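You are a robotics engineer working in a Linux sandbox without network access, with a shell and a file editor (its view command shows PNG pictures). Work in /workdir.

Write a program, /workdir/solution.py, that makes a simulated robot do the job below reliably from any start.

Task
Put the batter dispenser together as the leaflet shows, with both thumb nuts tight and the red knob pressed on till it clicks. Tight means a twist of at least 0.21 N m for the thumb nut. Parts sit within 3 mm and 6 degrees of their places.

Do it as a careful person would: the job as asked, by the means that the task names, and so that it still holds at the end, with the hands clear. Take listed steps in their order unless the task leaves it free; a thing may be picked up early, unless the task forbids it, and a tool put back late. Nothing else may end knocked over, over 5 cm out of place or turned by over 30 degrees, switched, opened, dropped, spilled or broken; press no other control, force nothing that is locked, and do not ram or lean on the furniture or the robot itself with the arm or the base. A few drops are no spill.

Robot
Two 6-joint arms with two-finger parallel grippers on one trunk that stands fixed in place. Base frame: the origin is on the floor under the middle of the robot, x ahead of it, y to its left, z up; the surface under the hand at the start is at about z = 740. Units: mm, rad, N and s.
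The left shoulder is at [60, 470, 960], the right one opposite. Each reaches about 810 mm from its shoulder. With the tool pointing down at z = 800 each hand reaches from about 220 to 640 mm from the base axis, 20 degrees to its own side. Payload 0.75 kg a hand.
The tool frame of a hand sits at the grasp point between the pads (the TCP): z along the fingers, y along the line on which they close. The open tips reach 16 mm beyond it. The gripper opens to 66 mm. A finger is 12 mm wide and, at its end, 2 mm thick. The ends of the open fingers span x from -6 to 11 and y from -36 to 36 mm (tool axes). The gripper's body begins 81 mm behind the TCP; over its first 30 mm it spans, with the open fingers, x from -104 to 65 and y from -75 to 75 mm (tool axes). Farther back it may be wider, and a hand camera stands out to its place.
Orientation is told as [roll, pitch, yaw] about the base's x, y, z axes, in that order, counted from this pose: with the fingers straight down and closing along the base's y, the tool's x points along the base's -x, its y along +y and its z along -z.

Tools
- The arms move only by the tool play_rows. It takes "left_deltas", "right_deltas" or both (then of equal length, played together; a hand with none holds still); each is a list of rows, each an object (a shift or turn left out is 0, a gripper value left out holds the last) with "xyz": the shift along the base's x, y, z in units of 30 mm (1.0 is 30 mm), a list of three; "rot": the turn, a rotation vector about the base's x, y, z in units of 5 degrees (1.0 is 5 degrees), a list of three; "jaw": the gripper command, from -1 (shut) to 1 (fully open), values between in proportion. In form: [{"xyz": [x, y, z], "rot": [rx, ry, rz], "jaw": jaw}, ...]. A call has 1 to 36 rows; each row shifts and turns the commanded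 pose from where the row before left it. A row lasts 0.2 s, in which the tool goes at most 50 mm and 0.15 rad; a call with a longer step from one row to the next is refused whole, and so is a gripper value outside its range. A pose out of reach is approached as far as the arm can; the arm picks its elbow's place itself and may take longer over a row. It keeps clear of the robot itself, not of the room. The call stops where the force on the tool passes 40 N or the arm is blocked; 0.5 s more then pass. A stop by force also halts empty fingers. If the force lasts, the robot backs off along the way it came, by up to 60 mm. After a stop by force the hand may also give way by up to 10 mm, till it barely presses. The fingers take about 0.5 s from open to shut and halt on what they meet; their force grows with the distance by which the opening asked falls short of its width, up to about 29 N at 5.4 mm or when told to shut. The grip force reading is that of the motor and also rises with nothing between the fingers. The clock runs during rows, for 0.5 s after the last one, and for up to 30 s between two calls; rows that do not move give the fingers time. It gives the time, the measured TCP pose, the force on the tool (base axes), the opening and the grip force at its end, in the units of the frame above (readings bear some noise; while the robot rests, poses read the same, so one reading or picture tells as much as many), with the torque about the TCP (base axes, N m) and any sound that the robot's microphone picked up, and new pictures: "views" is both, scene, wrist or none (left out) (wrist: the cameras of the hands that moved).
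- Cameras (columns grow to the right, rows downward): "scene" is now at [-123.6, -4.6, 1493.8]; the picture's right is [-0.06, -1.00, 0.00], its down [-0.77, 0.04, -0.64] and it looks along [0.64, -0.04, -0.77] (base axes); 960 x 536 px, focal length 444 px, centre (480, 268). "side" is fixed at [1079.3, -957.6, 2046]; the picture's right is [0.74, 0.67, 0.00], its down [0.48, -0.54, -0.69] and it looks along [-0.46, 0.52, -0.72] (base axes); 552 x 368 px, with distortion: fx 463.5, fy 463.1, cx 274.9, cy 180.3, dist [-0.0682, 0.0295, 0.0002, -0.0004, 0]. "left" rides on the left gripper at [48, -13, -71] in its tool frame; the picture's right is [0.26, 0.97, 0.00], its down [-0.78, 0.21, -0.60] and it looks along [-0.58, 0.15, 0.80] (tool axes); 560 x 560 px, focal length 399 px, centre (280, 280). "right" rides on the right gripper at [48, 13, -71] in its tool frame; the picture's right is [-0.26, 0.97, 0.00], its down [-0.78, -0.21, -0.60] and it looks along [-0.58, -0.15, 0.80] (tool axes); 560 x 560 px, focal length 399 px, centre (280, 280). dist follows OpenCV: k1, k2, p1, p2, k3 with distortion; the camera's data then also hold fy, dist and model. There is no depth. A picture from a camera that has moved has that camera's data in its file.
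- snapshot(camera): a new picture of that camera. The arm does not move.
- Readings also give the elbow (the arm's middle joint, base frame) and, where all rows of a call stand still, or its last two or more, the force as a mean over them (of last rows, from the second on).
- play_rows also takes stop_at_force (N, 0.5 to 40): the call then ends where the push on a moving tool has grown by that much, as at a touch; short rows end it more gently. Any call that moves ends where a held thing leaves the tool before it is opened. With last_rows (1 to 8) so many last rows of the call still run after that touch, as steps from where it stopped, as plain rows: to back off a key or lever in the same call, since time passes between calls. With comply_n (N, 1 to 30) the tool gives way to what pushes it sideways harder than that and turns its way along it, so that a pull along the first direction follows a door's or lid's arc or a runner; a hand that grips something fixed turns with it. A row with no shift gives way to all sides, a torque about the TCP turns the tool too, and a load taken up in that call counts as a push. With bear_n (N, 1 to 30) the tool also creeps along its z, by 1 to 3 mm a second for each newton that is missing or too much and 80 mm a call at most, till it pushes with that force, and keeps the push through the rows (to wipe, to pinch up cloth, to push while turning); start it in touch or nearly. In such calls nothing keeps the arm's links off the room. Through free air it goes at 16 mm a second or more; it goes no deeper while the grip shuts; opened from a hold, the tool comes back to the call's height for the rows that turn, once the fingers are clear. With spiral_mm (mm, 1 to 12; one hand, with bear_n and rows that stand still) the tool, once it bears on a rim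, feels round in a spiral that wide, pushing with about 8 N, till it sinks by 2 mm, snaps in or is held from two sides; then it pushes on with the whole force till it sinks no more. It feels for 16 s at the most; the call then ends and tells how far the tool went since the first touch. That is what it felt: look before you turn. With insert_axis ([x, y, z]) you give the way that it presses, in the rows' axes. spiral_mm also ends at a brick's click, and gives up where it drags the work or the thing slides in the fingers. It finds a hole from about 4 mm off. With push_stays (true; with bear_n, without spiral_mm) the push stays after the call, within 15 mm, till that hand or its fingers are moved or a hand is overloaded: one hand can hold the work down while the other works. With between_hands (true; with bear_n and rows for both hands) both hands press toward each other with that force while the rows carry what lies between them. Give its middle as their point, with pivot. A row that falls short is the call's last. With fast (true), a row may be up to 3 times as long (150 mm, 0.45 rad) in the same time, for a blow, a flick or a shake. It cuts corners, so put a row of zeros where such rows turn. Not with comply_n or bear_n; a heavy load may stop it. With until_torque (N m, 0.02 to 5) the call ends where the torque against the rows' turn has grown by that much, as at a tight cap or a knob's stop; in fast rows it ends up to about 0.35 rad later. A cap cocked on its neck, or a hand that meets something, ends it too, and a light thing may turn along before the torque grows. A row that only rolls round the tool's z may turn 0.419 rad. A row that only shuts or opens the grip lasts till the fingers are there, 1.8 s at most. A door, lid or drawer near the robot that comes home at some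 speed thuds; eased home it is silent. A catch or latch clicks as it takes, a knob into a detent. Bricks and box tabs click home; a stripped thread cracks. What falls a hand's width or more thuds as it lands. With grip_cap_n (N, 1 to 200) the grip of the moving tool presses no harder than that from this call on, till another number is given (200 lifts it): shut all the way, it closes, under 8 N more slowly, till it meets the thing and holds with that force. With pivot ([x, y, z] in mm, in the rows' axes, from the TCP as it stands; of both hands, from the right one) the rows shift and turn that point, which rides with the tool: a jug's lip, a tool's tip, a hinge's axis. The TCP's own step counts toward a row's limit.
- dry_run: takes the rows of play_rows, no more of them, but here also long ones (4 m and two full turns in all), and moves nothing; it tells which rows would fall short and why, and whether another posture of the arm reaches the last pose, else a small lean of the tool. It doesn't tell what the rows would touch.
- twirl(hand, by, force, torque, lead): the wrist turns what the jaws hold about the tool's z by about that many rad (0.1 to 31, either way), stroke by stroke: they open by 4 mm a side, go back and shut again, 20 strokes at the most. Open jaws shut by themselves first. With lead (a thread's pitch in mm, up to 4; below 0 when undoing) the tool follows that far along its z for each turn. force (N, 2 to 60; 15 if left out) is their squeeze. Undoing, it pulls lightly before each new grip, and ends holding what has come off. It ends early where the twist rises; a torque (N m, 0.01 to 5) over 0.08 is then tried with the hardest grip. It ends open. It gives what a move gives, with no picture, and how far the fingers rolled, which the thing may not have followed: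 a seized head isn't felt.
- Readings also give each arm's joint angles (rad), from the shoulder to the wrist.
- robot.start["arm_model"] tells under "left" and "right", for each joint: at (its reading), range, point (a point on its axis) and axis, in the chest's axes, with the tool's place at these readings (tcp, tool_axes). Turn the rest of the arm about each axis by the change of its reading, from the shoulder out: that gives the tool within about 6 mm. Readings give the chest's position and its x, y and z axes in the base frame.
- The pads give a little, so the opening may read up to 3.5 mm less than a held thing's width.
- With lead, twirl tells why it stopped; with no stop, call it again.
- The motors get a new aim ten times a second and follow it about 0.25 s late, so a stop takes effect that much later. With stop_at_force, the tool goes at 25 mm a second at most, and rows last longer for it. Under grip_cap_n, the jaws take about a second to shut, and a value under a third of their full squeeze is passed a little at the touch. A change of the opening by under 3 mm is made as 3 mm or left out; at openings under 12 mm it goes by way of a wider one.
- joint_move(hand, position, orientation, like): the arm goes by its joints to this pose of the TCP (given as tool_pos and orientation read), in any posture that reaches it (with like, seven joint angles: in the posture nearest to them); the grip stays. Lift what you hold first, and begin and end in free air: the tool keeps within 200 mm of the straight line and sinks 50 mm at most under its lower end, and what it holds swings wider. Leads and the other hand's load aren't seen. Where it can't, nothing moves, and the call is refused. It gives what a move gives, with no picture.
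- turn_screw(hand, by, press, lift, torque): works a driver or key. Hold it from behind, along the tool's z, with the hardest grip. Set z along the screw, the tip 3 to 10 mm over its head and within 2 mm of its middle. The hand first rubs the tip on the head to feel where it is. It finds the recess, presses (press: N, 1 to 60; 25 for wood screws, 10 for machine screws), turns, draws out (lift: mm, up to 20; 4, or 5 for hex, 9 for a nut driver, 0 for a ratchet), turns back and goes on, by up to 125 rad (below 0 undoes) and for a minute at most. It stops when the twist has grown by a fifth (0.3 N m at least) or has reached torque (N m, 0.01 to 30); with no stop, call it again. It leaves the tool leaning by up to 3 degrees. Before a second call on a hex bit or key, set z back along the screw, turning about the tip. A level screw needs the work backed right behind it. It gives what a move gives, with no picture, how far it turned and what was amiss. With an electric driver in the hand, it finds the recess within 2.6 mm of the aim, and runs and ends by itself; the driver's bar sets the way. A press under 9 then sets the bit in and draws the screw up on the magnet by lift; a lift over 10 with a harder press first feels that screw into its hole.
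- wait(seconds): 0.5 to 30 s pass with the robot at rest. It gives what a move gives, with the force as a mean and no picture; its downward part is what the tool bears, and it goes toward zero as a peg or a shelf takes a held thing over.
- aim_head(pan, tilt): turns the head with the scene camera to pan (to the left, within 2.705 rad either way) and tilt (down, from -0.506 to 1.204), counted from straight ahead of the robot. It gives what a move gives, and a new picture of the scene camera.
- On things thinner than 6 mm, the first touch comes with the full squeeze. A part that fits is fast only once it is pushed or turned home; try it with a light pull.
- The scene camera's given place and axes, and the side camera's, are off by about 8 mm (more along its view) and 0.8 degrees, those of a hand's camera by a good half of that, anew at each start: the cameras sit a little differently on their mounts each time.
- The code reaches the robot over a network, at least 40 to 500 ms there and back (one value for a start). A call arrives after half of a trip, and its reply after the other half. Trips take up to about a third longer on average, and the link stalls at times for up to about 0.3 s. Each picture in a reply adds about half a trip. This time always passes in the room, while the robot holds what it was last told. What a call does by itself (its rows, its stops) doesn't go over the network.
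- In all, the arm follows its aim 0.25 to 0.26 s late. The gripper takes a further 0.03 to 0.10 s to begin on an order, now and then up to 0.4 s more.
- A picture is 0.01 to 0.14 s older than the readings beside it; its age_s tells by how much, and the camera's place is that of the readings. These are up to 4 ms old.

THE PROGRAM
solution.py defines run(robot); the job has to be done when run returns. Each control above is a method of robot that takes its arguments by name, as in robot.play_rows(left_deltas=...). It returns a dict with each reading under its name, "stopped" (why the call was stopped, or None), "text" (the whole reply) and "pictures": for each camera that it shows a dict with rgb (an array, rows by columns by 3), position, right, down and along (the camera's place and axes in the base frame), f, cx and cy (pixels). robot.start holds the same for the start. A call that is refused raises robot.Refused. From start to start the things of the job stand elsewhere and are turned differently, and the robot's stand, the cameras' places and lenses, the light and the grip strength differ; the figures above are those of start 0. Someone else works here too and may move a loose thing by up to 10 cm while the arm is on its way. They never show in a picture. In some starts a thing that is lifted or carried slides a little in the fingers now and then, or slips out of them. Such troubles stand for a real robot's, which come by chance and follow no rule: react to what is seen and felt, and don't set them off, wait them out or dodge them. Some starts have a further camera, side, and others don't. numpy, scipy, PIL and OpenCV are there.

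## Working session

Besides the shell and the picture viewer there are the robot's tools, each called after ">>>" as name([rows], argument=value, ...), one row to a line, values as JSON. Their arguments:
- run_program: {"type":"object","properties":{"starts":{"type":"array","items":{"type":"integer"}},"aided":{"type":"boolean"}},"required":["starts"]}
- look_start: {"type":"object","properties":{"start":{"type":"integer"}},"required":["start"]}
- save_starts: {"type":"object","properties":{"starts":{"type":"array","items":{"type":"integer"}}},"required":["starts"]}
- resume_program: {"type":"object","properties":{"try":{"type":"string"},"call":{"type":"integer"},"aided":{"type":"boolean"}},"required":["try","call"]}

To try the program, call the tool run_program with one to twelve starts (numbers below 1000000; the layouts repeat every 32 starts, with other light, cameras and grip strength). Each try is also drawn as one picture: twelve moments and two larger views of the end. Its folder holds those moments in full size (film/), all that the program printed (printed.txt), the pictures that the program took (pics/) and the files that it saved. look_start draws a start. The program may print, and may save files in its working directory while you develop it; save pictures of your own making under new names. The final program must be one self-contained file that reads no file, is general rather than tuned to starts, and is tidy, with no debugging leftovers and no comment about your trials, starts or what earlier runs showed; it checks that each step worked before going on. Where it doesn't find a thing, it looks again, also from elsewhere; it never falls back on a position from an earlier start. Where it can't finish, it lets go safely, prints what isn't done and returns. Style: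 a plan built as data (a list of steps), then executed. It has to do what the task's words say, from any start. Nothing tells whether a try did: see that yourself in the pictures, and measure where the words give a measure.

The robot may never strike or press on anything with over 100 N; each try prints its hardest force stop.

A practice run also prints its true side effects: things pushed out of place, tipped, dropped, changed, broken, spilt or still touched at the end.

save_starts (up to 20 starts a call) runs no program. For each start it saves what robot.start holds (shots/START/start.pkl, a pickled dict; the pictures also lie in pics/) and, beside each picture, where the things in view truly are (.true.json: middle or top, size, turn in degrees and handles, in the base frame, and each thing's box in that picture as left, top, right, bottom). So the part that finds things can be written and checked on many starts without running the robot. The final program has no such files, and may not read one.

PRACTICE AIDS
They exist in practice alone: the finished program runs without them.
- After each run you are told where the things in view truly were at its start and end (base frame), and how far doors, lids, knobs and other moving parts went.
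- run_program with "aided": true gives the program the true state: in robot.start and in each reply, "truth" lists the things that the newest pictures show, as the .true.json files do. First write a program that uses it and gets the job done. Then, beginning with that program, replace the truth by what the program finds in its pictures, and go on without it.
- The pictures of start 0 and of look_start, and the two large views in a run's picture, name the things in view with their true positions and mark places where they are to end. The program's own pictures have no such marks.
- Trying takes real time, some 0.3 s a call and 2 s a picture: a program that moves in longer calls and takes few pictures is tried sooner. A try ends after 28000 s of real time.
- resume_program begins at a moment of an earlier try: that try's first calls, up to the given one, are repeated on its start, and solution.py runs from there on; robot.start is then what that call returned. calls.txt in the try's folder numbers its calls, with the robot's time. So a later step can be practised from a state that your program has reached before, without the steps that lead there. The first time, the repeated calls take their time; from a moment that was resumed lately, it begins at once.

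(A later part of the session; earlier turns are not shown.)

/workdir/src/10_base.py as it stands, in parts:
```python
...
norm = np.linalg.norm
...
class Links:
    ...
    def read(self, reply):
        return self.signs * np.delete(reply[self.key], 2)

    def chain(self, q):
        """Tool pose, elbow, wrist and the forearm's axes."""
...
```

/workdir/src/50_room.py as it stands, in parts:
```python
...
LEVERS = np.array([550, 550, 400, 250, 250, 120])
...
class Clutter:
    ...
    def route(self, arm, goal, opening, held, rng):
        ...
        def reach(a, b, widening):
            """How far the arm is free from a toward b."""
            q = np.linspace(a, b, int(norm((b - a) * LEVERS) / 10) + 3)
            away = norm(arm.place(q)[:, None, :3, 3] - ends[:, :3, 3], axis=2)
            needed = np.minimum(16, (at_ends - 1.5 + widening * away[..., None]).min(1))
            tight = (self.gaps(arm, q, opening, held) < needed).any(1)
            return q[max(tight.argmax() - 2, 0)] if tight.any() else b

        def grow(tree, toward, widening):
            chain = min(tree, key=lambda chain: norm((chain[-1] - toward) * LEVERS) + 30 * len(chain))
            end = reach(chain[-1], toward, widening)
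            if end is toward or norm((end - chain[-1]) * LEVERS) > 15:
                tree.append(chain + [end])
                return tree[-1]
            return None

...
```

```bash
cd /workdir && cat src/80_build.py src/90_plan.py dev/tail.py
```

```text
# ---------------------------------------------------------------- putting parts together

ROD_TIP, ROD_SEAT, SPRING_TOP = (0, 0, 134), (0, 0, 56), (0, 0, 29.5)
STUDS = [(SPAN, 0, 177), (-SPAN, 0, 177)]
NUT_TIGHT, KNOB_TOP = 166.8, (0, 0, 147)
SNUG = 0.14  # N m; a nut that runs freely takes less


class Gate(NamedTuple):
    """Where a part that is lowered onto its seat first meets its `host`: at the host's `marks`, `height` above the seat."""
    host: str
    height: float
    marks: list


class Seat(NamedTuple):
    """A part's place in the base's frame, the gates on its way down, and the `host` that then bears it.

    It is aimed to `within` mm, let go `drop` above its place, and may then sink by `sinks`.
    """
    part: str
    at: tuple
    gates: list
    host: str = "base"
    drop: float = 0.0
    within: float = 0.7
    sinks: float = 0.0

    @property
    def home(self):
        return next(gate for gate in self.gates if gate.host == self.host)


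class Builder(Hands):
    """Does the steps of the plan."""

    def named(self, name):
        return next(thing for thing in self.things if thing.name == name)

    def line_up(self, thing, arm, gate, scale=1.0):
        """Looks at a part and a gate with both hands and fits the two to each other; tells whether the part was seen."""
        host = self.named(gate.host)
        marks, views = carry(host.pose, gate.marks), [arm.look()]
        for mark in sorted(marks, key=lambda mark: norm(mark - arm.other.tool[:3, 3])):
            near = mark + 8 * unit(views[0].eye - mark)
            eyes = [views[0].eye] if views[0].sees(near[None], self.scenery(), 20)[0] else []
            for _ in range(2 - len(eyes) if len(marks) == 1 else 1):
                views += self.watch(arm.other, mark, eyes)
                eyes.append(views[-1].eye)
        if not self.refit(host, views, (1, 4, 11) if host.name == "base" else (1, 4), 0.42) and host.in_view:
            self.doubted = True
            raise Trouble(f"the {host.name} is not where it was")
        if not self.refit(thing, views, (scale, 4, 10)):
            return False
        guesses = [host.guess(), thing.guess()]
        polish(guesses, views, self.screens(thing, host), marks, reaches=(4, 3, 2, 2))
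        self.put(host, guesses[0].pose)
        self.put(thing, guesses[1].pose)
        note("  lined", guesses[0].moved, guesses[1].moved, guesses[1].doubt)
        return True

    def find_base(self):
        """Finds the base anew if it has been missed."""
        base = self.named("base")
        if self.doubted and not self.refit(base, self.look_round(base.centre, 230), (2, 6, 14), 0.5):
            self.put(base, self.search_base(base))
        for rod in (thing for thing in self.things if self.doubted and thing.name == "rod" and thing.host):
            self.put(rod, base.pose @ frame(ROD_SEAT))
        self.doubted = False
        return base

    def search_base(self, base):
        """The pose of a base that has been moved, sought from above all that may stand on it."""
        things, fixtures, bare = self.things, self.fixtures, Thing("base")
        top = max(carry(thing.pose, thing.shape.skin)[:, 2].max() for thing in things if thing is base or thing.host)
        self.things = [thing for thing in things if thing is not base and not thing.host]
        self.fixtures = np.vstack([fixtures, grid(*[np.arange(-180, 181, 15)] * 2, [0]) + [*base.centre[:2], top]])
        try:
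            if not self.seek(bare, base.centre, 130, 300):
                raise Trouble("the base is nowhere to be seen")
        finally:
            self.things, self.fixtures = things, fixtures
        return max(bare.pose @ base.kind.turns, key=lambda pose: pose[:, 0] @ base.pose[:, 0])

    def target(self, seat, gate, turned):
        """Where the part is to end: on the base's seat, or wherever the loose thing that it goes over stands."""
        T = self.named("base").pose @ frame(seat.at) @ turned
        if gate.host != "base":
            T[:2, 3] = carry(self.named(gate.host).pose, gate.marks[0])[:2]
        return T

    def approach(self, seat):
        """The pose in which a part is let go, and how high above that it is brought in."""
        return self.named("base").pose @ frame(seat.at + seat.drop * UP), seat.gates[0].height + 16 - seat.drop

    def choose(self, seat, taken=()):
        """The loose part for a seat: of two like ones, that which lies farther along the base's x axis."""
        loose = [thing for thing in self.things if thing.name == seat.part and not thing.host and thing not in taken]
        for thing in loose:
            self.locate(thing)
        return max(loose, key=lambda thing: (thing.arm is not None, thing.centre @ self.named("base").pose[:3, 0]))

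    def make_room(self, seats):
        """Moves each part that could not be fetched once the assembly has grown."""
        base, built, taken = self.named("base"), [], []
        base.pose = max(base.pose @ base.kind.turns, key=lambda pose: pose[:2, 0] @ [0.6, 0.8])
        for seat in seats:
            thing, (end, rise) = self.choose(seat, taken), self.approach(seat)
            if thing.arm:
                self.put_aside(thing)
            now, then = (self.best_carry(thing, thing.pose, end, rise, self.clutter(without=taken + [thing], more=more))[0]
                         for more in ([], built))
            note("room", thing.name, now, then)
            if thing.shape.radius < 40 and then > max(now + 3, 7) or then > now + 20:
                self.relay(thing, end, rise, built, then)
            built.append((thing.shape, base.pose @ frame(seat.at)))
            taken.append(thing)

    def scrub(self, thing, pose):
        """Rubs the held part round in a small spiral, and to and fro, while pressing it toward `pose`."""
        twist = min(3, 60 / norm(thing.shape.skin[:, :2], axis=1).max())
        path = [nudge(pose, np.r_[spin(angle) @ [min(0.5 + angle / 350, 2), 0, 0], 0, 0, twist * np.sin(angle / 25)])
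                for angle in range(0, 900, 30)]
        thing.arm.play(thing.arm.joints(np.array(path + [pose]) @ inverse(thing.pose)), pressing=True)

    def pass_gate(self, thing, seat, gate, turned):
        """Aims the held part at a gate and lowers it through, trying again a little aside where it catches."""
        arm = thing.arm

        def entry(height):
            return frame(offset + (gate.height + height) * UP) @ self.target(seat, gate, turned)

        def sinks(depth, needed):
            arm.slide(entry(-depth) @ inverse(thing.pose), 1.5, pressing=True)
            note("peck", gap(thing.world, entry(0)), arm.reading("force"))
            if gap(entry(0), thing.world)[2] < needed:
                self.scrub(thing, entry(1 - depth))
                note("scrub", gap(thing.world, entry(0)), arm.reading("force"))
            return gap(entry(0), thing.world)[2] >= needed

        for attempt in range(8):
            offset = spin(137.5 * attempt) @ [0.65 * max(attempt - 1, 0) ** 0.5, 0, 0]
            for _ in range(3):
                before = entry(0) @ inverse(thing.pose)
                self.feel(thing)
                if not self.line_up(thing, arm, gate):
                    raise Trouble(f"the {thing.name} is not to be seen in the hand")
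                change = norm(gap(entry(0) @ inverse(thing.pose), before))
                if change > 15:
                    raise Trouble(f"the {thing.name} has shifted")
                self.make_way(arm, entry(-5) @ inverse(thing.pose))
                arm.slide(entry(7) @ inverse(thing.pose), 8)
                if change < 4:
                    break
            arm.slide(entry(3) @ inverse(thing.pose), 8)
            arm.settle(entry(3) @ inverse(thing.pose), seat.within, 3)
            note("hover", gap(thing.world, entry(0)))
            if sinks(5, 1.5) and (gate.height < 6 or sinks(9, 4.2)):
                return
            arm.slide(raised(arm.tool, 7), 4)
        raise Trouble(f"the {thing.name} does not go in")

    def sits(self, thing, arm, seat, turned, above, aside=4):
        """Looks whether a part is on its seat, or at most `above` over it and `aside` beside it."""
        seen = self.line_up(thing, arm, seat.home, 1.7)
        off = gap(thing.world, self.target(seat, seat.home, turned))
        note("sits", thing.name, seen, off)
        return seen and norm(off[:2]) < aside and -seat.sinks - 4 < off[2] < above and tilt_of(turned @ inverse(thing.world)) < 14

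    def lower(self, thing, seat, turned):
        """Takes the held part down through its gates; it is lifted out again if it does not get to its seat."""
        arm, first = thing.arm, seat.gates[0]
        try:
            for gate in seat.gates:
                self.pass_gate(thing, seat, gate, turned)
            for attempt in range(3):
                end = raised(self.target(seat, seat.gates[-1], turned), seat.drop or -2)
                self.make_way(arm, end @ inverse(thing.pose))
                arm.slide(end @ inverse(thing.pose), 2.5, pressing=True)
                if gap(thing.world, end)[2] > 6 and attempt != 1:
                    self.scrub(thing, raised(end, gap(thing.world, end)[2] - 4))
                    continue
                self.feel(thing)
                if self.sits(thing, arm, seat, turned, 3 * seat.drop + 4, 6):
                    return
            raise Trouble(f"the {thing.name} did not reach its seat")
        except Trouble:
            if thing.arm:
                height = gap(thing.world, self.target(seat, first, turned))[2]
                self.park(arm.other)
                arm.slide(raised(arm.tool, max(first.height + 14 - height, 5)), 5)
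            raise

    def mount(self, seat):
        """Takes a loose part to its seat, and makes sure that it stays there."""
        base = self.find_base()
        thing, (end, rise), first = self.choose(seat), self.approach(seat), seat.gates[0]
        turned, arm = inverse(end) @ self.fetch(thing, end, rise), thing.arm
        self.travel(arm, raised(self.target(seat, first, turned), first.height + 12) @ inverse(thing.pose))
        self.lower(thing, seat, turned)
        self.let_go(thing)
        thing.pose = self.target(seat, seat.home, np.eye(4))
        if not any(self.sits(thing, arm, seat, np.eye(4), 3) for _ in range(2)):
            self.doubted = True
            raise Trouble(f"the {thing.name} did not stay in its seat")
        thing.host = self.named(seat.host)
        if thing.host is base and thing.name not in ("rod", "nut"):
            base.shape = base.shape.plus(thing.shape, seat.at)
            self.things.remove(thing)

    def mounted(self, seat):
        """The part on a seat, which is put there first if it is missing."""
        place = carry(self.find_base().pose, seat.at)
        for thing in self.things:
            if thing.name == seat.part and thing.host and norm(thing.pose[:3, 3] - place) < 50:
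                return thing
        self.mount(seat)
        return self.mounted(seat)

    def stroke(self, nut):
        """The arm and the row of tool poses, in the nut's frame, that give the nut the best turn."""
        clutter, best = self.clutter(without=[nut]), (-np.inf, None, None)
        leans, headings = np.arange(0, 51, 10), np.arange(360, -180, -15)
        grips = holds([12], headings, leans).reshape(len(headings), len(leans), 4, 4).swapaxes(0, 1)
        for arm in self.arms:
            for row, costs in zip(grips, self.strain(arm, nut.pose @ grips, 44, clutter, 10, 30)):
                for start, count in product(range(24), range(4, 12)):
                    merit = min(count, 9) / 2 - costs[start:start + count].max()
                    best = max(best, (merit, arm, row[start:start + count]), key=lambda choice: choice[0])
        if best[1] is None:
            raise Trouble("no hand can turn the nut")
        return best[1:]

    def nut_height(self, nut):
        """How far a nut still is from lying on the bar."""
        return inverse(nut.host.pose)[2] @ nut.pose[:, 3] - NUT_TIGHT

    def twist(self, nut, arm, grips, torque, step):
        """Grips a nut, turns it along the grips and lets go; gives the turns made, and whether the torque ended them."""
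        arm.slide(nut.pose @ grips[0], 8)
        arm.settle(nut.pose @ grips[0], 1.2, 2)
        width, start = arm.grip(0), arm.tool
        if abs(width - nut.kind.width) > 3.5:
            arm.grip(44)
            self.withdraw(arm)
            self.doubted = True
            if width < 10 and not self.refit(nut, self.look_round(nut.centre, 130), good=0.45):
                nut.lose()
            raise Trouble("the fingers missed the nut")
        lead = min((len(grips) - 1) / 24, self.nut_height(nut))
        arm.follow(arm.joints(raised(nut.pose, -lead) @ grips[1:]), step, pressing=True, until_torque=torque)
        turns, stopped = -gap(arm.tool, start)[5] / 360, self.bench.reply["stopped"] or ""
        note("turn", width, turns * 360, torque, arm.reading("wrist_torque"), stopped[:60])
        nut.pose = raised(nut.pose, -min(turns, self.nut_height(nut)))
        arm.grip(44)
        arm.follow(arm.joints(nut.pose @ grips[:max(1, int(24 * turns))][::-1]))
        return turns, "torque" in stopped or "left the tool" in stopped

    def wind(self, nut, arm, grips, torque):
        """Runs a nut down for a few turns, and pulls it up whenever it resists; tells whether it is tight.

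        It is tight once it withstands the torque twice, or once the fingers' hardest grip keeps slipping on it.
        """
        turned = stiff = withstood = 0
        while turned < 3.4 or stiff:
            turns, stopped = self.twist(nut, arm, grips, SNUG, 30)
            turned, stiff = turned + max(turns, 0.1), stiff + 1 if stopped else 0
            withstood = withstood + self.twist(nut, arm, grips[:3], torque, 8)[1] if stopped else 0
            if withstood == 2 or stiff == 4:
                return True
        return False

    def tighten(self, seat, torque):
        """Screws a nut down until it lies on the bar and withstands the torque."""
        nut, base = self.mounted(seat), self.named("base")
        for _ in range(4):
            nut.pose = base.pose @ frame([*seat.at[:2], np.clip(NUT_TIGHT + self.nut_height(nut), NUT_TIGHT, seat.at[2])])
            arm, grips = self.stroke(nut)
            note("stroke", arm.name, len(grips), np.degrees(np.arccos(-grips[0, 2, 2])))
            self.park(arm.other)
            self.travel(arm, nut.pose @ grips[0] @ frame([0, 0, -30]), 44)
            tight = self.wind(nut, arm, grips, torque)
            self.withdraw(arm)
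            if not self.sits(nut, arm, seat, np.eye(4), 3):
                self.doubted = True
                raise Trouble("the nut is not to be seen on its stud")
            if tight and self.nut_height(nut) < 1.6:
                return
        raise Trouble("the nut does not come tight")

    def press(self, seat):
        """Presses the knob with the shut fingertips, ever harder, until it clicks."""
        knob, rod = self.mounted(seat), self.named("rod")
        tips = np.array([frame(carry(rod.pose, KNOB_TOP), pointing(heading, lean)) @ frame([-4 - min(0.3 * lean, 3), 0, -16])
                         for heading in ROUND for lean in (0, 10, 20, 30, 40)])
        costs = np.array([self.strain(arm, tips, 0, self.clutter(without=[knob]), 15, 20) for arm in self.arms])
        if costs.min() == np.inf:
            raise Trouble("no hand can press the knob")
        arm, T = self.arms[costs.min(1).argmin()], tips[costs.min(0).argmin()]
        note("press", arm.name, costs.min(), np.degrees(np.arccos(-T[2, 2])))
        self.park(arm.other)
        self.travel(arm, raised(T, 18), 0)
        arm.slide(raised(T, 5), 5)
        arm.settle(raised(T, 5), 1)
        aim, unloaded = T, arm.reading("force")[2]
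        while not self.clicked() and arm.reading("force")[2] - unloaded < 36 and gap(T, arm.tool)[2] < 12 and gap(T, aim)[2] < 90:
            drift = gap(T, arm.tool) * [1, 1, 0, 1, 1, 1]
            aim = raised(nudge(aim, 0.8 * drift), -4)
            note("pressing", gap(arm.tool, T), gap(aim, T), arm.reading("force"))
            if not arm.play(arm.line(nudge(aim, np.r_[0, 0, 2, 0, 0, 0]), aim), pressing=True):
                break
        arm.play(arm.line(arm.place(arm.aim), raised(T, 18)), pressing=True)
        if not self.clicked():
            arm.grip(66)
            if not self.sits(knob, arm, seat, np.eye(4), 3):
                knob.lose()
            raise Trouble("the knob did not click")

    def clicked(self):
        return any(word in sound for sound in self.bench.sounds for word in ("snap", "click"))

    def recover(self, afresh):
        """Gets the hands clear after trouble; to start `afresh`, what they hold is set down."""
        for arm in self.arms:
            if not self.held(arm) and norm(gap(arm.tool, arm.rest)[:3]) > 30:
                self.withdraw(arm)
                self.park(arm)
        for thing in [thing for thing in self.things if thing.arm]:
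            self.feel(thing)
            if afresh:
                self.put_aside(thing)

    def stand_clear(self):
        """Sets down what the hands hold, and parks them."""
        for arm in 2 * self.arms:
            with suppress(Trouble):
                if self.held(arm):
                    self.put_aside(self.held(arm))
            self.park(arm)


# ---------------------------------------------------------------- the plan

CUP_SEAT = Seat("cup", (0, 0, 14), [Gate("base", 4, [(0, 0, 18)])], within=1)
POST_SEATS = [Seat("post", (x, 0, 14), [Gate("base", 24, [(x, 0, 38)])]) for x in (SPAN, -SPAN)]
FUNNEL_SEAT = Seat("funnel", (0, 0, 54), [Gate("base", 26, STUDS)])
VALVE_SEAT = Seat("rod", ROD_SEAT, [Gate("base", 105, [(0, 0, 165)])], within=3)
SPRING_SEAT = Seat("spring", (0, 0, 128.3), [Gate("rod", 61.7, [ROD_TIP])], "rod", drop=6)
RING_SEAT = Seat("ring", (0, 0, 128.3), [Gate("rod", 61.7, [ROD_TIP]), Gate("spring", 29.5, [SPRING_TOP])], "rod", drop=6)
BAR_SEAT = Seat("bar", (0, 0, 159), [Gate("rod", 31, [ROD_TIP]), Gate("base", 18, STUDS)])
NUT_SEATS = [Seat("nut", (x, 0, 173), [Gate("base", 4, [(x, 0, 177)])], sinks=6) for x in (SPAN, -SPAN)]
KNOB_SEAT = Seat("knob", (0, 0, 186), [Gate("rod", 4, [ROD_TIP])], "rod", sinks=7)
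SEATS = [CUP_SEAT, *POST_SEATS, FUNNEL_SEAT, VALVE_SEAT, SPRING_SEAT, RING_SEAT, BAR_SEAT, *NUT_SEATS, KNOB_SEAT]
TORQUE = 0.25

PLAN = [
    ("find the parts", Builder.take_stock),
    ("move the parts that would be shut in", Builder.make_room, SEATS),
    ("set the cup in the low ring", Builder.mount, CUP_SEAT),
    ("stand the first post in its socket", Builder.mount, POST_SEATS[0]),
    ("stand the second post in its socket", Builder.mount, POST_SEATS[1]),
    ("hang the funnel on the studs", Builder.mount, FUNNEL_SEAT),
    ("stand the valve rod in the funnel", Builder.mount, VALVE_SEAT),
    ("put the spring on the rod", Builder.mount, SPRING_SEAT),
    ("put the red ring on the rod", Builder.mount, RING_SEAT),
    ("lay the bar over the rod and the studs", Builder.mount, BAR_SEAT),
    ("set the first thumb nut on", Builder.mount, NUT_SEATS[0]),
    ("tighten the first thumb nut", Builder.tighten, NUT_SEATS[0], TORQUE),
    ("set the second thumb nut on", Builder.mount, NUT_SEATS[1]),
    ("tighten the second thumb nut", Builder.tighten, NUT_SEATS[1], TORQUE),
    ("set the red knob on the rod", Builder.mount, KNOB_SEAT),
    ("press the knob till it clicks", Builder.press, KNOB_SEAT),
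]


def attempt(builder, label, action, *arguments):
    """Tries a step of the plan until it works; tells whether it did."""
    for count in range(6):
        try:
            if count:
                builder.recover(afresh=count % 2 == 0)
            action(builder, *arguments)
            note("DONE", label)
            return True
        except Trouble as trouble:
            print(f"Trying to {label}: {trouble}.")
            note("TROUBLE", trouble)
    return False


def run(robot):
    builder = Builder(robot)
    left = list(dropwhile(lambda step: attempt(builder, *step), PLAN))
    builder.stand_clear()
    print("Not done: " + "; ".join(step[0] for step in left) + "." if left else "The dispenser is put together.")


import os, pickle, time, traceback, resource
np.set_printoptions(suppress=True,precision=2,linewidth=200)
START=int(os.getcwd().split('start')[-1].split('_')[0])
class Logged:
    def __init__(s,robot):
        s.robot=robot; s.Refused=robot.Refused; s.start=dict(robot.start); s.log=[]; s.count={}; s.keep(s.start,'start',{})
    def keep(s,r,name,kw):
        d={k:v for k,v in {**(s.log[-1] if name=='snapshot' else {}),**r}.items() if k!='pictures'}; d['control']=name; d['kw']=kw
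        for c in r.get('pictures') or {}: s.count[c]=s.count.get(c,-1)+1
        d['pictures']={c:{k:(s.count[c] if k=='rgb' else v) for k,v in p.items()} for c,p in (r.get('pictures') or {}).items()}
        s.log.append(d)
    def __getattr__(s,name):
        def call(**kw):
            r=getattr(s.robot,name)(**kw); s.keep(r,name,kw); return r
        return call
def show(T): return np.r_[T[:3,3],yaw_of(T),tilt_of(T)]
_run=run
def run(robot):
    global LOG,NOTES
    LOG=Logged(robot); NOTES=open('notes.txt','w',buffering=1)
    try: globals().get('experiment',_run)(LOG)
    except Exception: print(traceback.format_exc()[-1200:])
    finally:
        pickle.dump(LOG.log,open('log.pkl','wb')); pickle.dump((STATES,{k:vars(s) for k,s in SHAPES.items()}),open('states.pkl','wb'))
        print('calls',len(LOG.log)-1,'cpu',round(time.process_time()),'MB',resource.getrusage(0).ru_maxrss//1024,'heard',CELLS[-1].bench.sounds)
STATES=[]; SHAPES={}; CELLS=[]
_init=Cell.__init__
def _hook(s,robot): _init(s,robot); CELLS.append(s)
Cell.__init__=_hook
def note(*w):
    print(f'[{len(LOG.log)-1}]',*[np.round(x,2) if isinstance(x,(float,np.floating)) else x for x in w],file=NOTES)
    c=CELLS[-1]
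    for t in c.things: SHAPES.setdefault(id(t.shape),t.shape)
    STATES.append((len(LOG.log)-1,[(a.error.copy(),a.stand.copy()) for a in c.arms],[(t.name,id(t.shape),t.pose.copy(),t.arm and t.arm.name) for t in c.things if t.pose is not None]))
def tell(*names,cam='scene'):
    for t in LOG.snapshot(camera=cam).get('truth',[]):
        if any(n in t['name'] for n in names): note('   TRUE',t['name'],t['centre'],t['yaw'],t['tilt'],t['foot_top_z'])
```

```bash
cd /workdir && python3 - <<'E'
import re
p='src/50_room.py'
s=open(p).read()
s=s.replace("chain = min(tree, key=lambda chain: norm((chain[-1] - toward) * LEVERS) + 30 * len(chain))","branch = min(tree, key=lambda way: norm((way[-1] - toward) * LEVERS) + 30 * len(way))")
s=s.replace("end = reach(chain[-1], toward, widening)","end = reach(branch[-1], toward, widening)")
s=s.replace("norm((end - chain[-1]) * LEVERS) > 15","norm((end - branch[-1]) * LEVERS) > 15")
s=s.replace("tree.append(chain + [end])","tree.append(branch + [end])")
open(p,'w').write(s)
E
grep -n "chain\|branch" src/50_room.py; cat dev/stub.py; (python3 dev/stub.py 3 4 14 > tmp/s1.txt 2>&1 & python3 dev/stub.py 17 21 0 29 > tmp/s2.txt 2>&1; wait); tail -30 tmp/s1.txt tmp/s2.txt
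```

```text
24:    tool, elbow, wrist, _ = arm.links.chain(q + np.radians(arm.error[:6]))
74:            branch = min(tree, key=lambda way: norm((way[-1] - toward) * LEVERS) + 30 * len(way))
75:            end = reach(branch[-1], toward, widening)
76:            if end is toward or norm((end - branch[-1]) * LEVERS) > 15:
77:                tree.append(branch + [end])
"""planner test: perfect arms, no pictures. python3 dev/stub.py [-v] starts"""
exec(open('/workdir/dev/o.py').read()); sys.path.insert(0,'/workdir/tmp'); from tab import truth
N={'dispenser base':'base','batter funnel':'funnel','bridge bar':'bar','drip catcher':'cup','square post':'post','valve rod':'rod','coil spring':'spring','portion ring':'ring','thumb nut':'nut','lift knob':'knob'}
V='-v' in sys.argv; OUT=[]
def note(*w):
    if V and w[0] not in('hover','peck','sits','turn','pressing','gripped','  lined'): print(*[np.round(x,1) if isinstance(x,(float,np.floating,np.ndarray)) else x for x in w])
    if w[0]=='carry' and w[3]>5: OUT.append(f'{w[1]}:{w[2][0]}{w[3]:.0f}')
    if w[0]=='relay': OUT.append(f'RELAY {w[1]} {w[2]:.0f} t{w[4][4]:.0f}')
    if w[0]=='TROUBLE': OUT.append(f'!!{w[1]}')
    if w[0]=='stroke' and w[2]<7: OUT.append(f'stroke{w[2]}')
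    if w[0]=='press' and w[2]>3: OUT.append(f'press{w[2]:.0f}')
def who():
    import traceback
    return label[-12:]+':'+'>'.join(f.name for f in traceback.extract_stack()[-7:-3])
def setq(arm,q):
    arm.bench.reply[arm.links.key]=np.insert(q*arm.links.signs,2,0); arm.aim=q
def play(arm,path,opening=None,pressing=False,**o):
    path=np.array(path); r=arm.bench.reply; r['stopped']=None
    if opening is not None and not C.held(arm): r[arm.name+'_gripper_width']=opening
    fn=sys._getframe(2).f_code.co_name; fn=sys._getframe(3).f_code.co_name if fn=='slide' else fn
    if 'until_torque' in o:
        r['stopped']='torque'; setq(arm,path[1]); return False
    if sys._getframe(1).f_code.co_name=='press': arm.bench.sounds.append('snap'); return True
    if not pressing:
        tgt=[t for t in C.things if t.pose is not None and t.arm is None and norm(t.centre-arm.tool[:3,3])<t.shape.radius+30] if fn in('twist','press') else []
        cl=C.clutter(arm,without=tgt).clearance(arm,path,arm.opening,C.load(arm) if fn=='travel' else None).min()
        if cl<(2 if fn=='travel' else -0.5): OUT.append(f'close({who()},{cl:.0f})')
    if arm.links.room(path).min()<-0.05: OUT.append(f'limit({who()},{arm.links.room(path).min():.2f},{arm.links.room(path).argmin()}/{len(path)})')
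    setq(arm,path[-1]); return True
def grip(arm,opening,force=200):
    if opening==0: opening=min((t for t in C.things if t.pose is not None),key=lambda t:cKDTree(carry(t.world,t.shape.skin)).query(carry(arm.tool,PAD))[0]+30*(t.name=='base')).kind.width
    arm.bench.reply[arm.name+'_gripper_width']=opening; return opening
def look(arm):
    v=copy(arm.first_view); v.joints={a:a.q for a in C.arms}; v.openings={a:a.opening for a in C.arms}; v.locate(); return v
Arm.play,Arm.grip,Arm.look=play,grip,look; Arm.settle=lambda s,T,*a:None
polish=lambda *a,**k:None
def refit(s,thing,views,*a,**k):
    if thing.host and thing.name=='nut' and sys._getframe(3).f_code.co_name=='tighten': thing.pose[2,3]=740+NUT_TIGHT
    if sys._getframe(1).f_code.co_name=='line_up' and not thing.host and thing.name!='base':
        l=sys._getframe(1).f_locals
        for m in l['marks']:
            ey=[unit(v.eye-m) for v in views if v.sees((m+8*unit(v.eye-m))[None],C.screens(thing))[0]]
            ang=max([np.degrees(np.arccos(min(1,abs(a@b)))) for a in ey for b in ey]+[0])
            if ang<25 and l['scale']==1 and (len(l['marks'])==1 or not ey): OUT.append(f'views({thing.name},{len(ey)},{ang:.0f})')
    return True
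Builder.refit=refit; Builder.confirm=Builder.inspect=lambda *a:None
R0=dec(load('031_start0')[0])
def world(s):
    global C
    C=c=Builder(Dummy(R0)); T=truth(s); rod=[t for t in T if t['name']=='valve rod'][0]['centre']; d=np.array([rod[0]-435,rod[1]+270,0.])
    lf=([t['centre'][1]-d[1] for t in T if 'leaflet' in t['name'] and 'batter' in t['name']]+[-25])[0]
    c.fixtures=fixture_points(lf-214); c.backdrop=[(LEAFLET,frame([0,lf,0])@LEAFLET_POSE)]
    for a in c.arms: a.stand=frame(-d); setq(a,a.joints(a.rest)); a.first_view.locate()
    T+=[dict(name=n,centre=np.array(p)+d,yaw=0,tilt=0) for k,n,p in[(5,'lift knob',(267,-169,757)),(26,'lift knob',(267,-324,754)),(31,'portion ring',(253,-68,750))] if k==s]
    for t in T:
        if t['name'] in N:
            th=Thing(N[t['name']]); p=np.array(t['centre'])-d; R=spin(t['yaw'])
            if th.name=='bar': R=min((R@turn([k*t['tilt'],0,0]) for k in(1,-1)),key=lambda R:-R[:2,2]@(p[:2]-[310,-25]))
            elif t['tilt']>60: R=R@turn([t['tilt'],0,0])
            elif t['tilt']:
                ring=p+16*spin(ROUND)[:,:,0]; w=-((ground(ring)-740)[:,None]*(ring-p)).sum(0)+[1e-3,0,0]; R=turn(t['tilt']*unit(np.cross(UP,w)))@R
            th.pose=frame(p,R)@frame(-th.shape.middle); c.things.append(th)
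    return c
if __name__=='__main__':
  _print=print
  for s in [int(a) for a in sys.argv[1:] if a!='-v']:
    OUT.clear(); t0=time.time(); c=world(s)
    if len(c.things)<12: print(s,'missing',sorted(t.name for t in c.things)); continue
    for label,action,*args in PLAN[1:]:
        try: action(c,*args)
        except Trouble as e: OUT.append(f'!!{label}: {e}'); break
    c.stand_clear(); print(s,f'{time.time()-t0:.0f}s',*dict.fromkeys(OUT),sep=' | ',flush=True)tail: option used in invalid context -- 3
```

```bash
cd /workdir && cat src/20_shape.py src/25_parts.py src/30_view.py
```

```text
# ---------------------------------------------------------------- shapes

class Shape:
    """A rigid thing made of boxes and turned profiles, with its foot at z = 0."""

    def __init__(self, colour=None):
        self.colour = colour
        self.lines, self.circles, self.cones, self.boxes = [], [], [], []
        self.skin = np.zeros((0, 3))

    def loop(self, x, y, z, half_x, half_y):
        """Draws a level rectangle."""
        corners = [(x + a * half_x, y + b * half_y, z) for a, b in [(-1, -1), (1, -1), (1, 1), (-1, 1)]]
        self.lines += list(zip(corners, corners[1:] + corners[:1]))
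        return self

    def circle(self, x, y, z, radius):
        """Draws a level circle."""
        self.circles.append((x, y, z, radius, 0, 1, 0, -1))
        return self

    def box(self, x, y, z0, z1, half_x, half_y, foot=True):
        self.loop(x, y, z1, half_x, half_y)
        if foot:
            self.loop(x, y, z0, half_x, half_y)
            self.lines += [(corner, corner[:2] + (z1,)) for corner, _ in self.lines[-4:]]
        low, high = np.array([x - half_x, y - half_y, z0]), np.array([x + half_x, y + half_y, z1])
        self.boxes.append((low, high))
        points = grid(*[np.linspace(a, b, int((b - a) / 4) + 2) for a, b in zip(low, high)])
        self.skin = np.vstack([self.skin, points[((points == low) | (points == high)).any(1)]])
        return self

    def lathe(self, profile, x=0, y=0, hidden=()):
        """Adds a turned profile of (radius, height) points; the `hidden` ones show no crease."""
        profile = np.array(profile, float)
        normals = unit(np.diff(profile, axis=0))[:, ::-1] * [1, -1]
        for i, (radius, z) in enumerate(profile):
            before, after = normals[max(i - 1, 0)], normals[min(i, len(normals) - 1)]
            if radius == 0 or i in hidden:
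                continue
            if 0 < i < len(normals) and before @ after > 0.85:
                self.circles.append((x, y, z, radius, *before, *after))
            else:
                self.circle(x, y, z, radius)
        for a, b in zip(profile, profile[1:]):
            self.cones.append((x, y, *a, *b))
            for radius, z in np.linspace(a, b, int(norm(b - a) / 4) + 2):
                angle = np.linspace(0, 2 * np.pi, int(radius * 1.5) + 4, endpoint=False)
                ring = np.c_[x + radius * np.cos(angle), y + radius * np.sin(angle), z + 0 * angle]
                self.skin = np.vstack([self.skin, ring])
        return self

    def plus(self, other, offset):
        """A new shape: this one and the other, shifted by `offset`."""
        both, (dx, dy, dz) = Shape(self.colour), offset
        both.lines = self.lines + [np.add(line, offset) for line in other.lines]
        both.boxes = self.boxes + [np.add(box, offset) for box in other.boxes]
        both.circles = self.circles + [(x + dx, y + dy, z + dz, *rest) for x, y, z, *rest in other.circles]
        both.cones = self.cones + [np.add(cone, (dx, dy, 0, dz, 0, dz)) for cone in other.cones]
        both.skin = np.vstack([self.skin, other.skin + offset])
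        return both

    @cached_property
    def middle(self):
        return (self.skin.min(0) + self.skin.max(0)) / 2

    @cached_property
    def radius(self):
        return norm(self.skin - self.middle, axis=1).max()

    @cached_property
    def corners(self):
        """A thinned-out skin."""
        return self.skin[np.unique(np.round(self.skin / 9), axis=0, return_index=True)[1]]

    @cached_property
    def length(self):
        """About how long its edges are in all."""
        return (sum(norm(np.subtract(a, b)) for a, b in self.lines) + sum(6.3 * c[3] for c in self.circles)
                + sum(2 * abs(c[5] - c[3]) for c in self.cones))

    def outline(self, eye, step):
        """Points on the edges that can be seen from `eye`, and the edges' directions there."""
        lines = list(self.lines)
        for x, y, r0, z0, r1, z1 in self.cones:
            if z0 != z1:
                reach = (r0 + (r1 - r0) * (eye[2] - z0) / (z1 - z0)) / (np.hypot(eye[0] - x, eye[1] - y) + 1e-6)
                for side in (-1, 1) if abs(reach) < 1 else ():
                    angle = np.arctan2(eye[1] - y, eye[0] - x) + side * np.arccos(reach)
                    c, s = np.cos(angle), np.sin(angle)
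                    lines.append([(x + r0 * c, y + r0 * s, z0), (x + r1 * c, y + r1 * s, z1)])
        points, ways = [], []
        for a, b in np.array(lines, float).reshape(-1, 2, 3):
            n = max(1, round(norm(b - a) / step))
            points.append(a + (np.arange(n)[:, None] + 0.5) / n * (b - a))
            ways.append(np.tile(unit(b - a), (n, 1)))
        for x, y, z, radius, r0, z0, r1, z1 in self.circles:
            angle = np.linspace(0, 2 * np.pi, max(8, round(2 * np.pi * radius / step)), endpoint=False)
            out = np.c_[np.cos(angle), np.sin(angle), 0 * angle]
            ring = (x, y, z) + radius * out
            across, above = ((eye - ring) * out).sum(1), eye[2] - z
            rim = (across * r0 + above * z0) * (across * r1 + above * z1) < 0
            points.append(ring[rim])
            ways.append(np.cross(UP, out[rim]))
        points, ways = np.vstack(points), np.vstack(ways)
        seen = ~self.hides(points, eye) & (norm(np.cross(ways, unit(eye - points)), axis=1) > 0.2)
        return points[seen], ways[seen]

    def hides(self, points, eye):
        """Which of the points this shape hides from `eye`."""
        far = norm(eye - points, axis=1)
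        way = (eye - points) / far[:, None]
        hit = np.zeros(len(points), bool)
        with np.errstate(all="ignore"):
            for low, high in self.boxes:
                a, b = (low + 0.1 - points) / way, (high - 0.1 - points) / way
                enter, leave = np.minimum(a, b).max(1), np.maximum(a, b).min(1)
                hit |= (leave > enter) & (leave > 0) & (enter < far)
            for x, y, r0, z0, r1, z1 in self.cones:
                flat = points[:, :2] - (x, y)
                if z0 == z1:
                    t = (z0 - points[:, 2]) / way[:, 2]
                    radius = norm(flat + t[:, None] * way[:, :2], axis=1)
                    hit |= (t > 0.5) & (t < far) & ((radius - r0) * (radius - r1) < 0)
                    continue
                slope = (r1 - r0) / (z1 - z0)
                radius = r0 + slope * (points[:, 2] - z0)
                a = (way[:, :2] ** 2).sum(1) - (slope * way[:, 2]) ** 2
                b = (flat * way[:, :2]).sum(1) - radius * slope * way[:, 2]
                root = np.sqrt(b * b - a * ((flat ** 2).sum(1) - radius ** 2))
                for t in ((root - b) / a, (-root - b) / a):
                    z = points[:, 2] + t * way[:, 2]
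                    hit |= (t > 0.5) & (t < far) & ((z - z0) * (z - z1) < 0)
        return hit

# ---------------------------------------------------------------- the kit

SPAN, RACK = 78.0, (310, -25, 750)


def base_shape():
    shape = Shape("teal").box(0, 0, 0, 14, 94.4, 54.2, foot=False).lathe([(31, 14), (31, 18.2), (27.6, 18.2), (27.6, 14)], hidden=(0, 3))
    for x in (-SPAN, SPAN):
        shape.box(x, 0, 14, 37.8, 11, 11).loop(x, 0, 37.8, 6.25, 6.25)
    return shape


def funnel_shape():
    shape = Shape().lathe([(11.5, 0), (11.5, 10), (55.3, 67.8), (55.3, 105), (53, 105), (53, 68), (13.1, 13.7), (7.9, 13.7)])
    for x in (-SPAN, SPAN):
        shape.box(x * 73.5 / SPAN, 0, 97, 105, 19.5, 12.75).circle(x, 0, 105, 3.85)
    return shape


def bar_shape():
    shape = Shape("teal").box(0, 0, 0, 8, 93, 13)
    for x, radius in [(-SPAN, 3.6), (0, 4.85), (SPAN, 3.6)]:
        shape.circle(x, 0, 8, radius)
    return shape


def workplace_shape():
    shape = Shape().box(424.7, -232.2, 740, 748, 149.3, 82.1, foot=False).box(424.7, 182, 740, 748, 149.3, 82, foot=False)
    for y in (-195, -270):
        shape.box(530, y, 748, 767.3, 11.3, 11.3)
    return shape.lathe([(15.8, 748), (15.8, 759.3)], 435, -270)


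def ground(spots):
    """The height of the table, or of a board on it, at these places."""
    x, y = spots[..., 0], spots[..., 1]
    return TABLE * (x > 226) + 8.0 * ((abs(x - 424.7) < 149.3) & ((abs(y + 232.2) < 82.1) | (abs(y - 182) < 82)))


def leaflet_points(front, right):
    """The leaflets' slanting plane, whose foot is at x = `front`, from y = `right` on to the left."""
    height, y = grid(np.arange(0, 272, 7), np.arange(right, 900, 8)).T
    prop = grid(np.arange(0, 160, 7), [right], np.arange(0, 272, 7))
    return np.vstack([np.c_[0.58 * height, y, height], prop[prop[:, 0] > 0.58 * prop[:, 2]]]) + [front, 0, TABLE]


def unseen_points():
    """What the arms keep clear of until they have seen where things stand."""
    return np.vstack([grid(np.arange(200, 760, 12), np.arange(-500, 700, 12), [TABLE + 175]), leaflet_points(530, -600)])


def fixture_points(leaflet_edge):
    """The workplace, the leaflets behind it and the neighbouring kit, as points to keep clear of."""
    more = Shape().lathe([(27.3, 748), (27.3, 760.5), (12, 760.5)], 505, 185).lathe([(4, 748), (4, 760)], 435, -195)
    more.box(310, -65, 740, 750, 26, 5).box(310, 15, 740, 750, 26, 5).box(310, -25, 740, 746, 5, 40)
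    more.box(425, 430, 740, 748, 150, 85).box(342, 420, 748, 770, 36, 64).lathe([(55, 748), (55, 823), (0, 823)], 510, 405)
    beyond = grid(np.arange(260, 600, 12), np.arange(540, 900, 12), [790])
    return np.vstack([WORKPLACE.skin, more.skin, beyond, leaflet_points(587, leaflet_edge)])


PLUG = [(0, 0), (4.8, 1.2), (8.6, 4.4), (10.5, 9), (10.7, 15), (9, 19.5), (4, 26.3)]
BASE, FUNNEL, BAR, WORKPLACE = base_shape(), funnel_shape(), bar_shape(), workplace_shape()
LEAFLET, LEAFLET_POSE = Shape().box(153, 0, -3, 0, 153, 210, foot=False), frame([591.5, 0, TABLE], turn([0, -59.9, 0]))
CUP = Shape().lathe([(0, 0.4), (26, 0.4), (26, 25.7), (23.1, 25.7), (23.1, 4.5), (0, 4.5)])
POST = Shape().box(0, 0, 0, 137, 5.95, 5.95).lathe([(2.9, 137), (2.9, 161.8), (2, 163), (0, 163)], hidden=(1,))
ROD = Shape().lathe(PLUG + [(4, 68.5), (13.7, 68.5), (13.7, 72.3), (4, 72.3), (4, 132.5), (2.5, 134), (0, 134)], hidden=(7,))
SPRING = Shape().lathe([(6.9, 0.5), (6.9, 29.5), (5.3, 29.5)])
RING = Shape("red").lathe([(8.3, 0.3), (13.3, 0.3), (13.3, 17.7), (8.3, 17.7), (8.3, 0.3)], hidden=(4,))
NUT = Shape("dark").lathe([(3.3, 0), (7, 0), (7, 5.8), (13.7, 5.8), (13.7, 17), (3.3, 17), (3.3, 0)], hidden=(6,))
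KNOB = Shape("red").lathe([(4, 0.3), (14.8, 0.3), (14.8, 16.6), (14.2, 18.2), (12.4, 19.9), (8.7, 21.9), (4, 22.8), (0, 23)])
# ---------------------------------------------------------------- pictures

FINGER = np.array([(-1, 0.3, 16), (8.5, 0.3, 16), (-1, 2, 16), (8.5, 2, 16),
                   (-15, 3, -55), (31, 3, -55), (-12, 25, -55), (27, 25, -55)])


def finger_mask(project, opening, size):
    """The pixels that the hand leaves free; `project` takes points in the tool's frame."""
    hand = np.zeros(size, np.uint8)
    for side in (-1, 1):
        corners = (FINGER + [0, opening / 2, 0]) * [1, side, 1]
        cv2.fillConvexPoly(hand, cv2.convexHull(project(corners).astype(np.int32)), 1)
    hand[int(420 + 2 * opening):] = 1
    return cv2.dilate(hand, np.ones((13, 13), np.uint8)) == 0


def pick_pixels(image, pixels, *planes):
    """The image's values at the nearest pixels that it has."""
    x, y = (np.clip(pixels[..., i] + 0.5, 0, image.shape[-1 - i] - 1).astype(int) for i in (0, 1))
    return image[(*planes, y, x)]


class View:
    """A hand camera's picture, with the joint angles of both arms when it was taken."""

    def __init__(self, reply, arm):
        picture = reply["pictures"][arm.name]
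        self.arm, self.rgb, self.f = arm, picture["rgb"], picture["f"]
        self.centre = np.array([picture["cx"], picture["cy"]]) - 0.5
        axes = np.c_[picture["right"], picture["down"], picture["along"]]
        self.joints = {a: a.links.read(reply) for a in (arm, arm.other)}
        self.openings = {a: reply[a.name + "_gripper_width"] for a in (arm, arm.other)}
        camera = frame(picture["position"], Rotation.from_matrix(axes).as_matrix())
        self.mount = inverse(arm.links.pose(self.joints[arm])) @ camera
        self.spots = self.distances = None
        self.locate()

    def locate(self):
        """Works out the camera's pose and what the arms hide, by their present calibration."""
        other = self.arm.other
        self.tools = {arm: arm.place(q) for arm, q in self.joints.items()}
        self.other_arm = arm_balls(other, self.joints[other], self.openings[other])
        self.move(np.zeros(6))
        self.free = finger_mask(lambda points: self.project(carry(self.tools[self.arm], points)),
                                self.openings[self.arm], self.rgb.shape[:2])

    def move(self, shift):
        self.shift, self.camera = shift, nudge(self.arm.camera(self.joints[self.arm], self.mount), shift)
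        self.eye = self.camera[:3, 3]

    def anchor(self, arm):
        """The frame in which a thing's pose is told: the room's, or that of the tool that holds it."""
        return np.eye(4) if arm is None else self.tools[arm]

    @property
    def soft(self):
        return cv2.GaussianBlur(self.rgb.astype(np.float32), (0, 0), 0.7)

    def slope(self, points, normals):
        """How far each point's image moves along its normal for each mm that the point moves."""
        Q = (points - self.eye) @ self.camera[:3, :3]
        return self.f / Q[:, 2:] * np.c_[normals, -(normals * Q[:, :2]).sum(1) / Q[:, 2]] @ self.camera[:3, :3].T

    def project(self, points):
        Q = (points - self.eye) @ self.camera[:3, :3]
        return self.f * Q[..., :2] / np.maximum(Q[..., 2:], 1e-3) + self.centre

    def rays(self, pixels):
        flat = (np.asarray(pixels, float) - self.centre) / self.f
        return unit(np.concatenate([flat, np.ones_like(flat[..., :1])], -1)) @ self.camera[:3, :3].T

    def shows(self, pixels, margin=3):
        size = np.array(self.free.shape[::-1])
        return ((pixels > margin) & (pixels < size - 1 - margin)).all(-1) & pick_pixels(self.free, pixels)

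    def sees(self, points, others, margin=3):
        """Which of the points are in the picture, with neither the shapes `others` nor an arm before them."""
        seen = self.shows(self.project(points), margin) & (norm(points - self.eye, axis=1) > 20)
        seen[seen] = ~hidden(points[seen], self.eye, others, self.other_arm)
        return seen

    @cached_property
    def colours(self):
        """For each colour, how far (pixels) it is to the nearest patch of it."""
        red, green, blue = np.moveaxis(self.soft + 8, 2, 0)
        dim = red < 0.6 * np.percentile(red[self.free], 75)
        patches = {"red": red > 1.55 * np.maximum(green, blue), "teal": np.minimum(green, blue) > 1.1 * red,
                   "dark": dim & (red < 1.5 * blue) & (green < 1.25 * red)}
        patches = {name: ndimage.binary_erosion(patch & self.free) for name, patch in patches.items()}
        return {name: np.minimum(cv2.distanceTransform((~patch).astype(np.uint8), cv2.DIST_L2, 3), 255).astype(np.uint8)
                for name, patch in patches.items()}

    def features(self):
        """Pixels and descriptions of the picture's distinct spots."""
        if self.spots is None:
            mask = ndimage.binary_erosion(self.free, iterations=8).astype(np.uint8)
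            sift = cv2.SIFT_create(900, contrastThreshold=0.012)
            keys, marks = sift.detectAndCompute(cv2.cvtColor(self.rgb, cv2.COLOR_RGB2GRAY), mask)
            marks = np.sqrt(marks / marks.sum(1, keepdims=True)) if keys else None
            self.spots = np.array([key.pt for key in keys]).reshape(-1, 2) - 0.25, marks
        return self.spots

    def edge_distance(self, pixels, normals):
        """How far (pixels) it is to the nearest edge that runs the same way."""
        if self.distances is None:
            tone = np.log(cv2.GaussianBlur(self.soft, (0, 0), 0.9) + 25)
            dx, dy = (cv2.Sobel(tone, cv2.CV_32F, *order) / 8 for order in [(1, 0), (0, 1)])
            channel = (dx * dx + dy * dy).argmax(2)[..., None]
            dx, dy = (np.take_along_axis(d, channel, 2)[..., 0] for d in (dx, dy))
            least = max(0.009, 2.5 * np.median(np.hypot(dx, dy)[self.free]))
            edges = cv2.Canny((1e4 * dx).astype(np.int16), (1e4 * dy).astype(np.int16),
                              1e4 * least, 1.6e4 * least, L2gradient=True) > 0
            way = np.arctan2(dy, dx) * 8 / np.pi
            self.distances = np.zeros((8,) + edges.shape, np.uint8)
            for k in range(8):
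                like = edges & self.free & (abs((way - k + 4) % 8 - 4) < 1)
                far = cv2.distanceTransform((~like).astype(np.uint8), cv2.DIST_L2, 3)
                self.distances[k] = np.minimum(4 * far, 255)
        k = np.round(np.arctan2(normals[..., 1], normals[..., 0]) * 8 / np.pi).astype(int) % 8
        return pick_pixels(self.distances, pixels, k) / np.float32(4)

    def edges_across(self, pixels, normals, reach):
        """Offsets and strengths (0 to 1) of the edges met within `reach` along each normal."""
        steps = np.arange(-reach - 1.5, reach + 1.51, 0.5)
        line = pixels[:, None] + steps[:, None] * normals[:, None]
        along, soft = (normals[:, ::-1] * [-1, 1])[:, None], self.soft
        tones = sum(cv2.remap(soft, (line + a * along).astype(np.float32), None, cv2.INTER_CUBIC,
                              borderMode=cv2.BORDER_REPLICATE) for a in (-1.5, 0, 1.5)) / 3
        slope = np.sqrt(((tones[:, 2:] - tones[:, :-2]) ** 2).mean(2))
        left, middle, right = slope[:, :-2], slope[:, 1:-1], slope[:, 2:]
        contrast = middle / (tones[:, 2:-2].mean(2) + 25)
        peak = (middle > left) & (middle >= right) & (contrast > 0.012)
        offset = steps[2:-2] + 0.25 * (left - right) / np.minimum(left - 2 * middle + right, -1e-9)
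        return np.where(peak, offset, 0), np.where(peak, contrast / (contrast + 0.05), 0)
```

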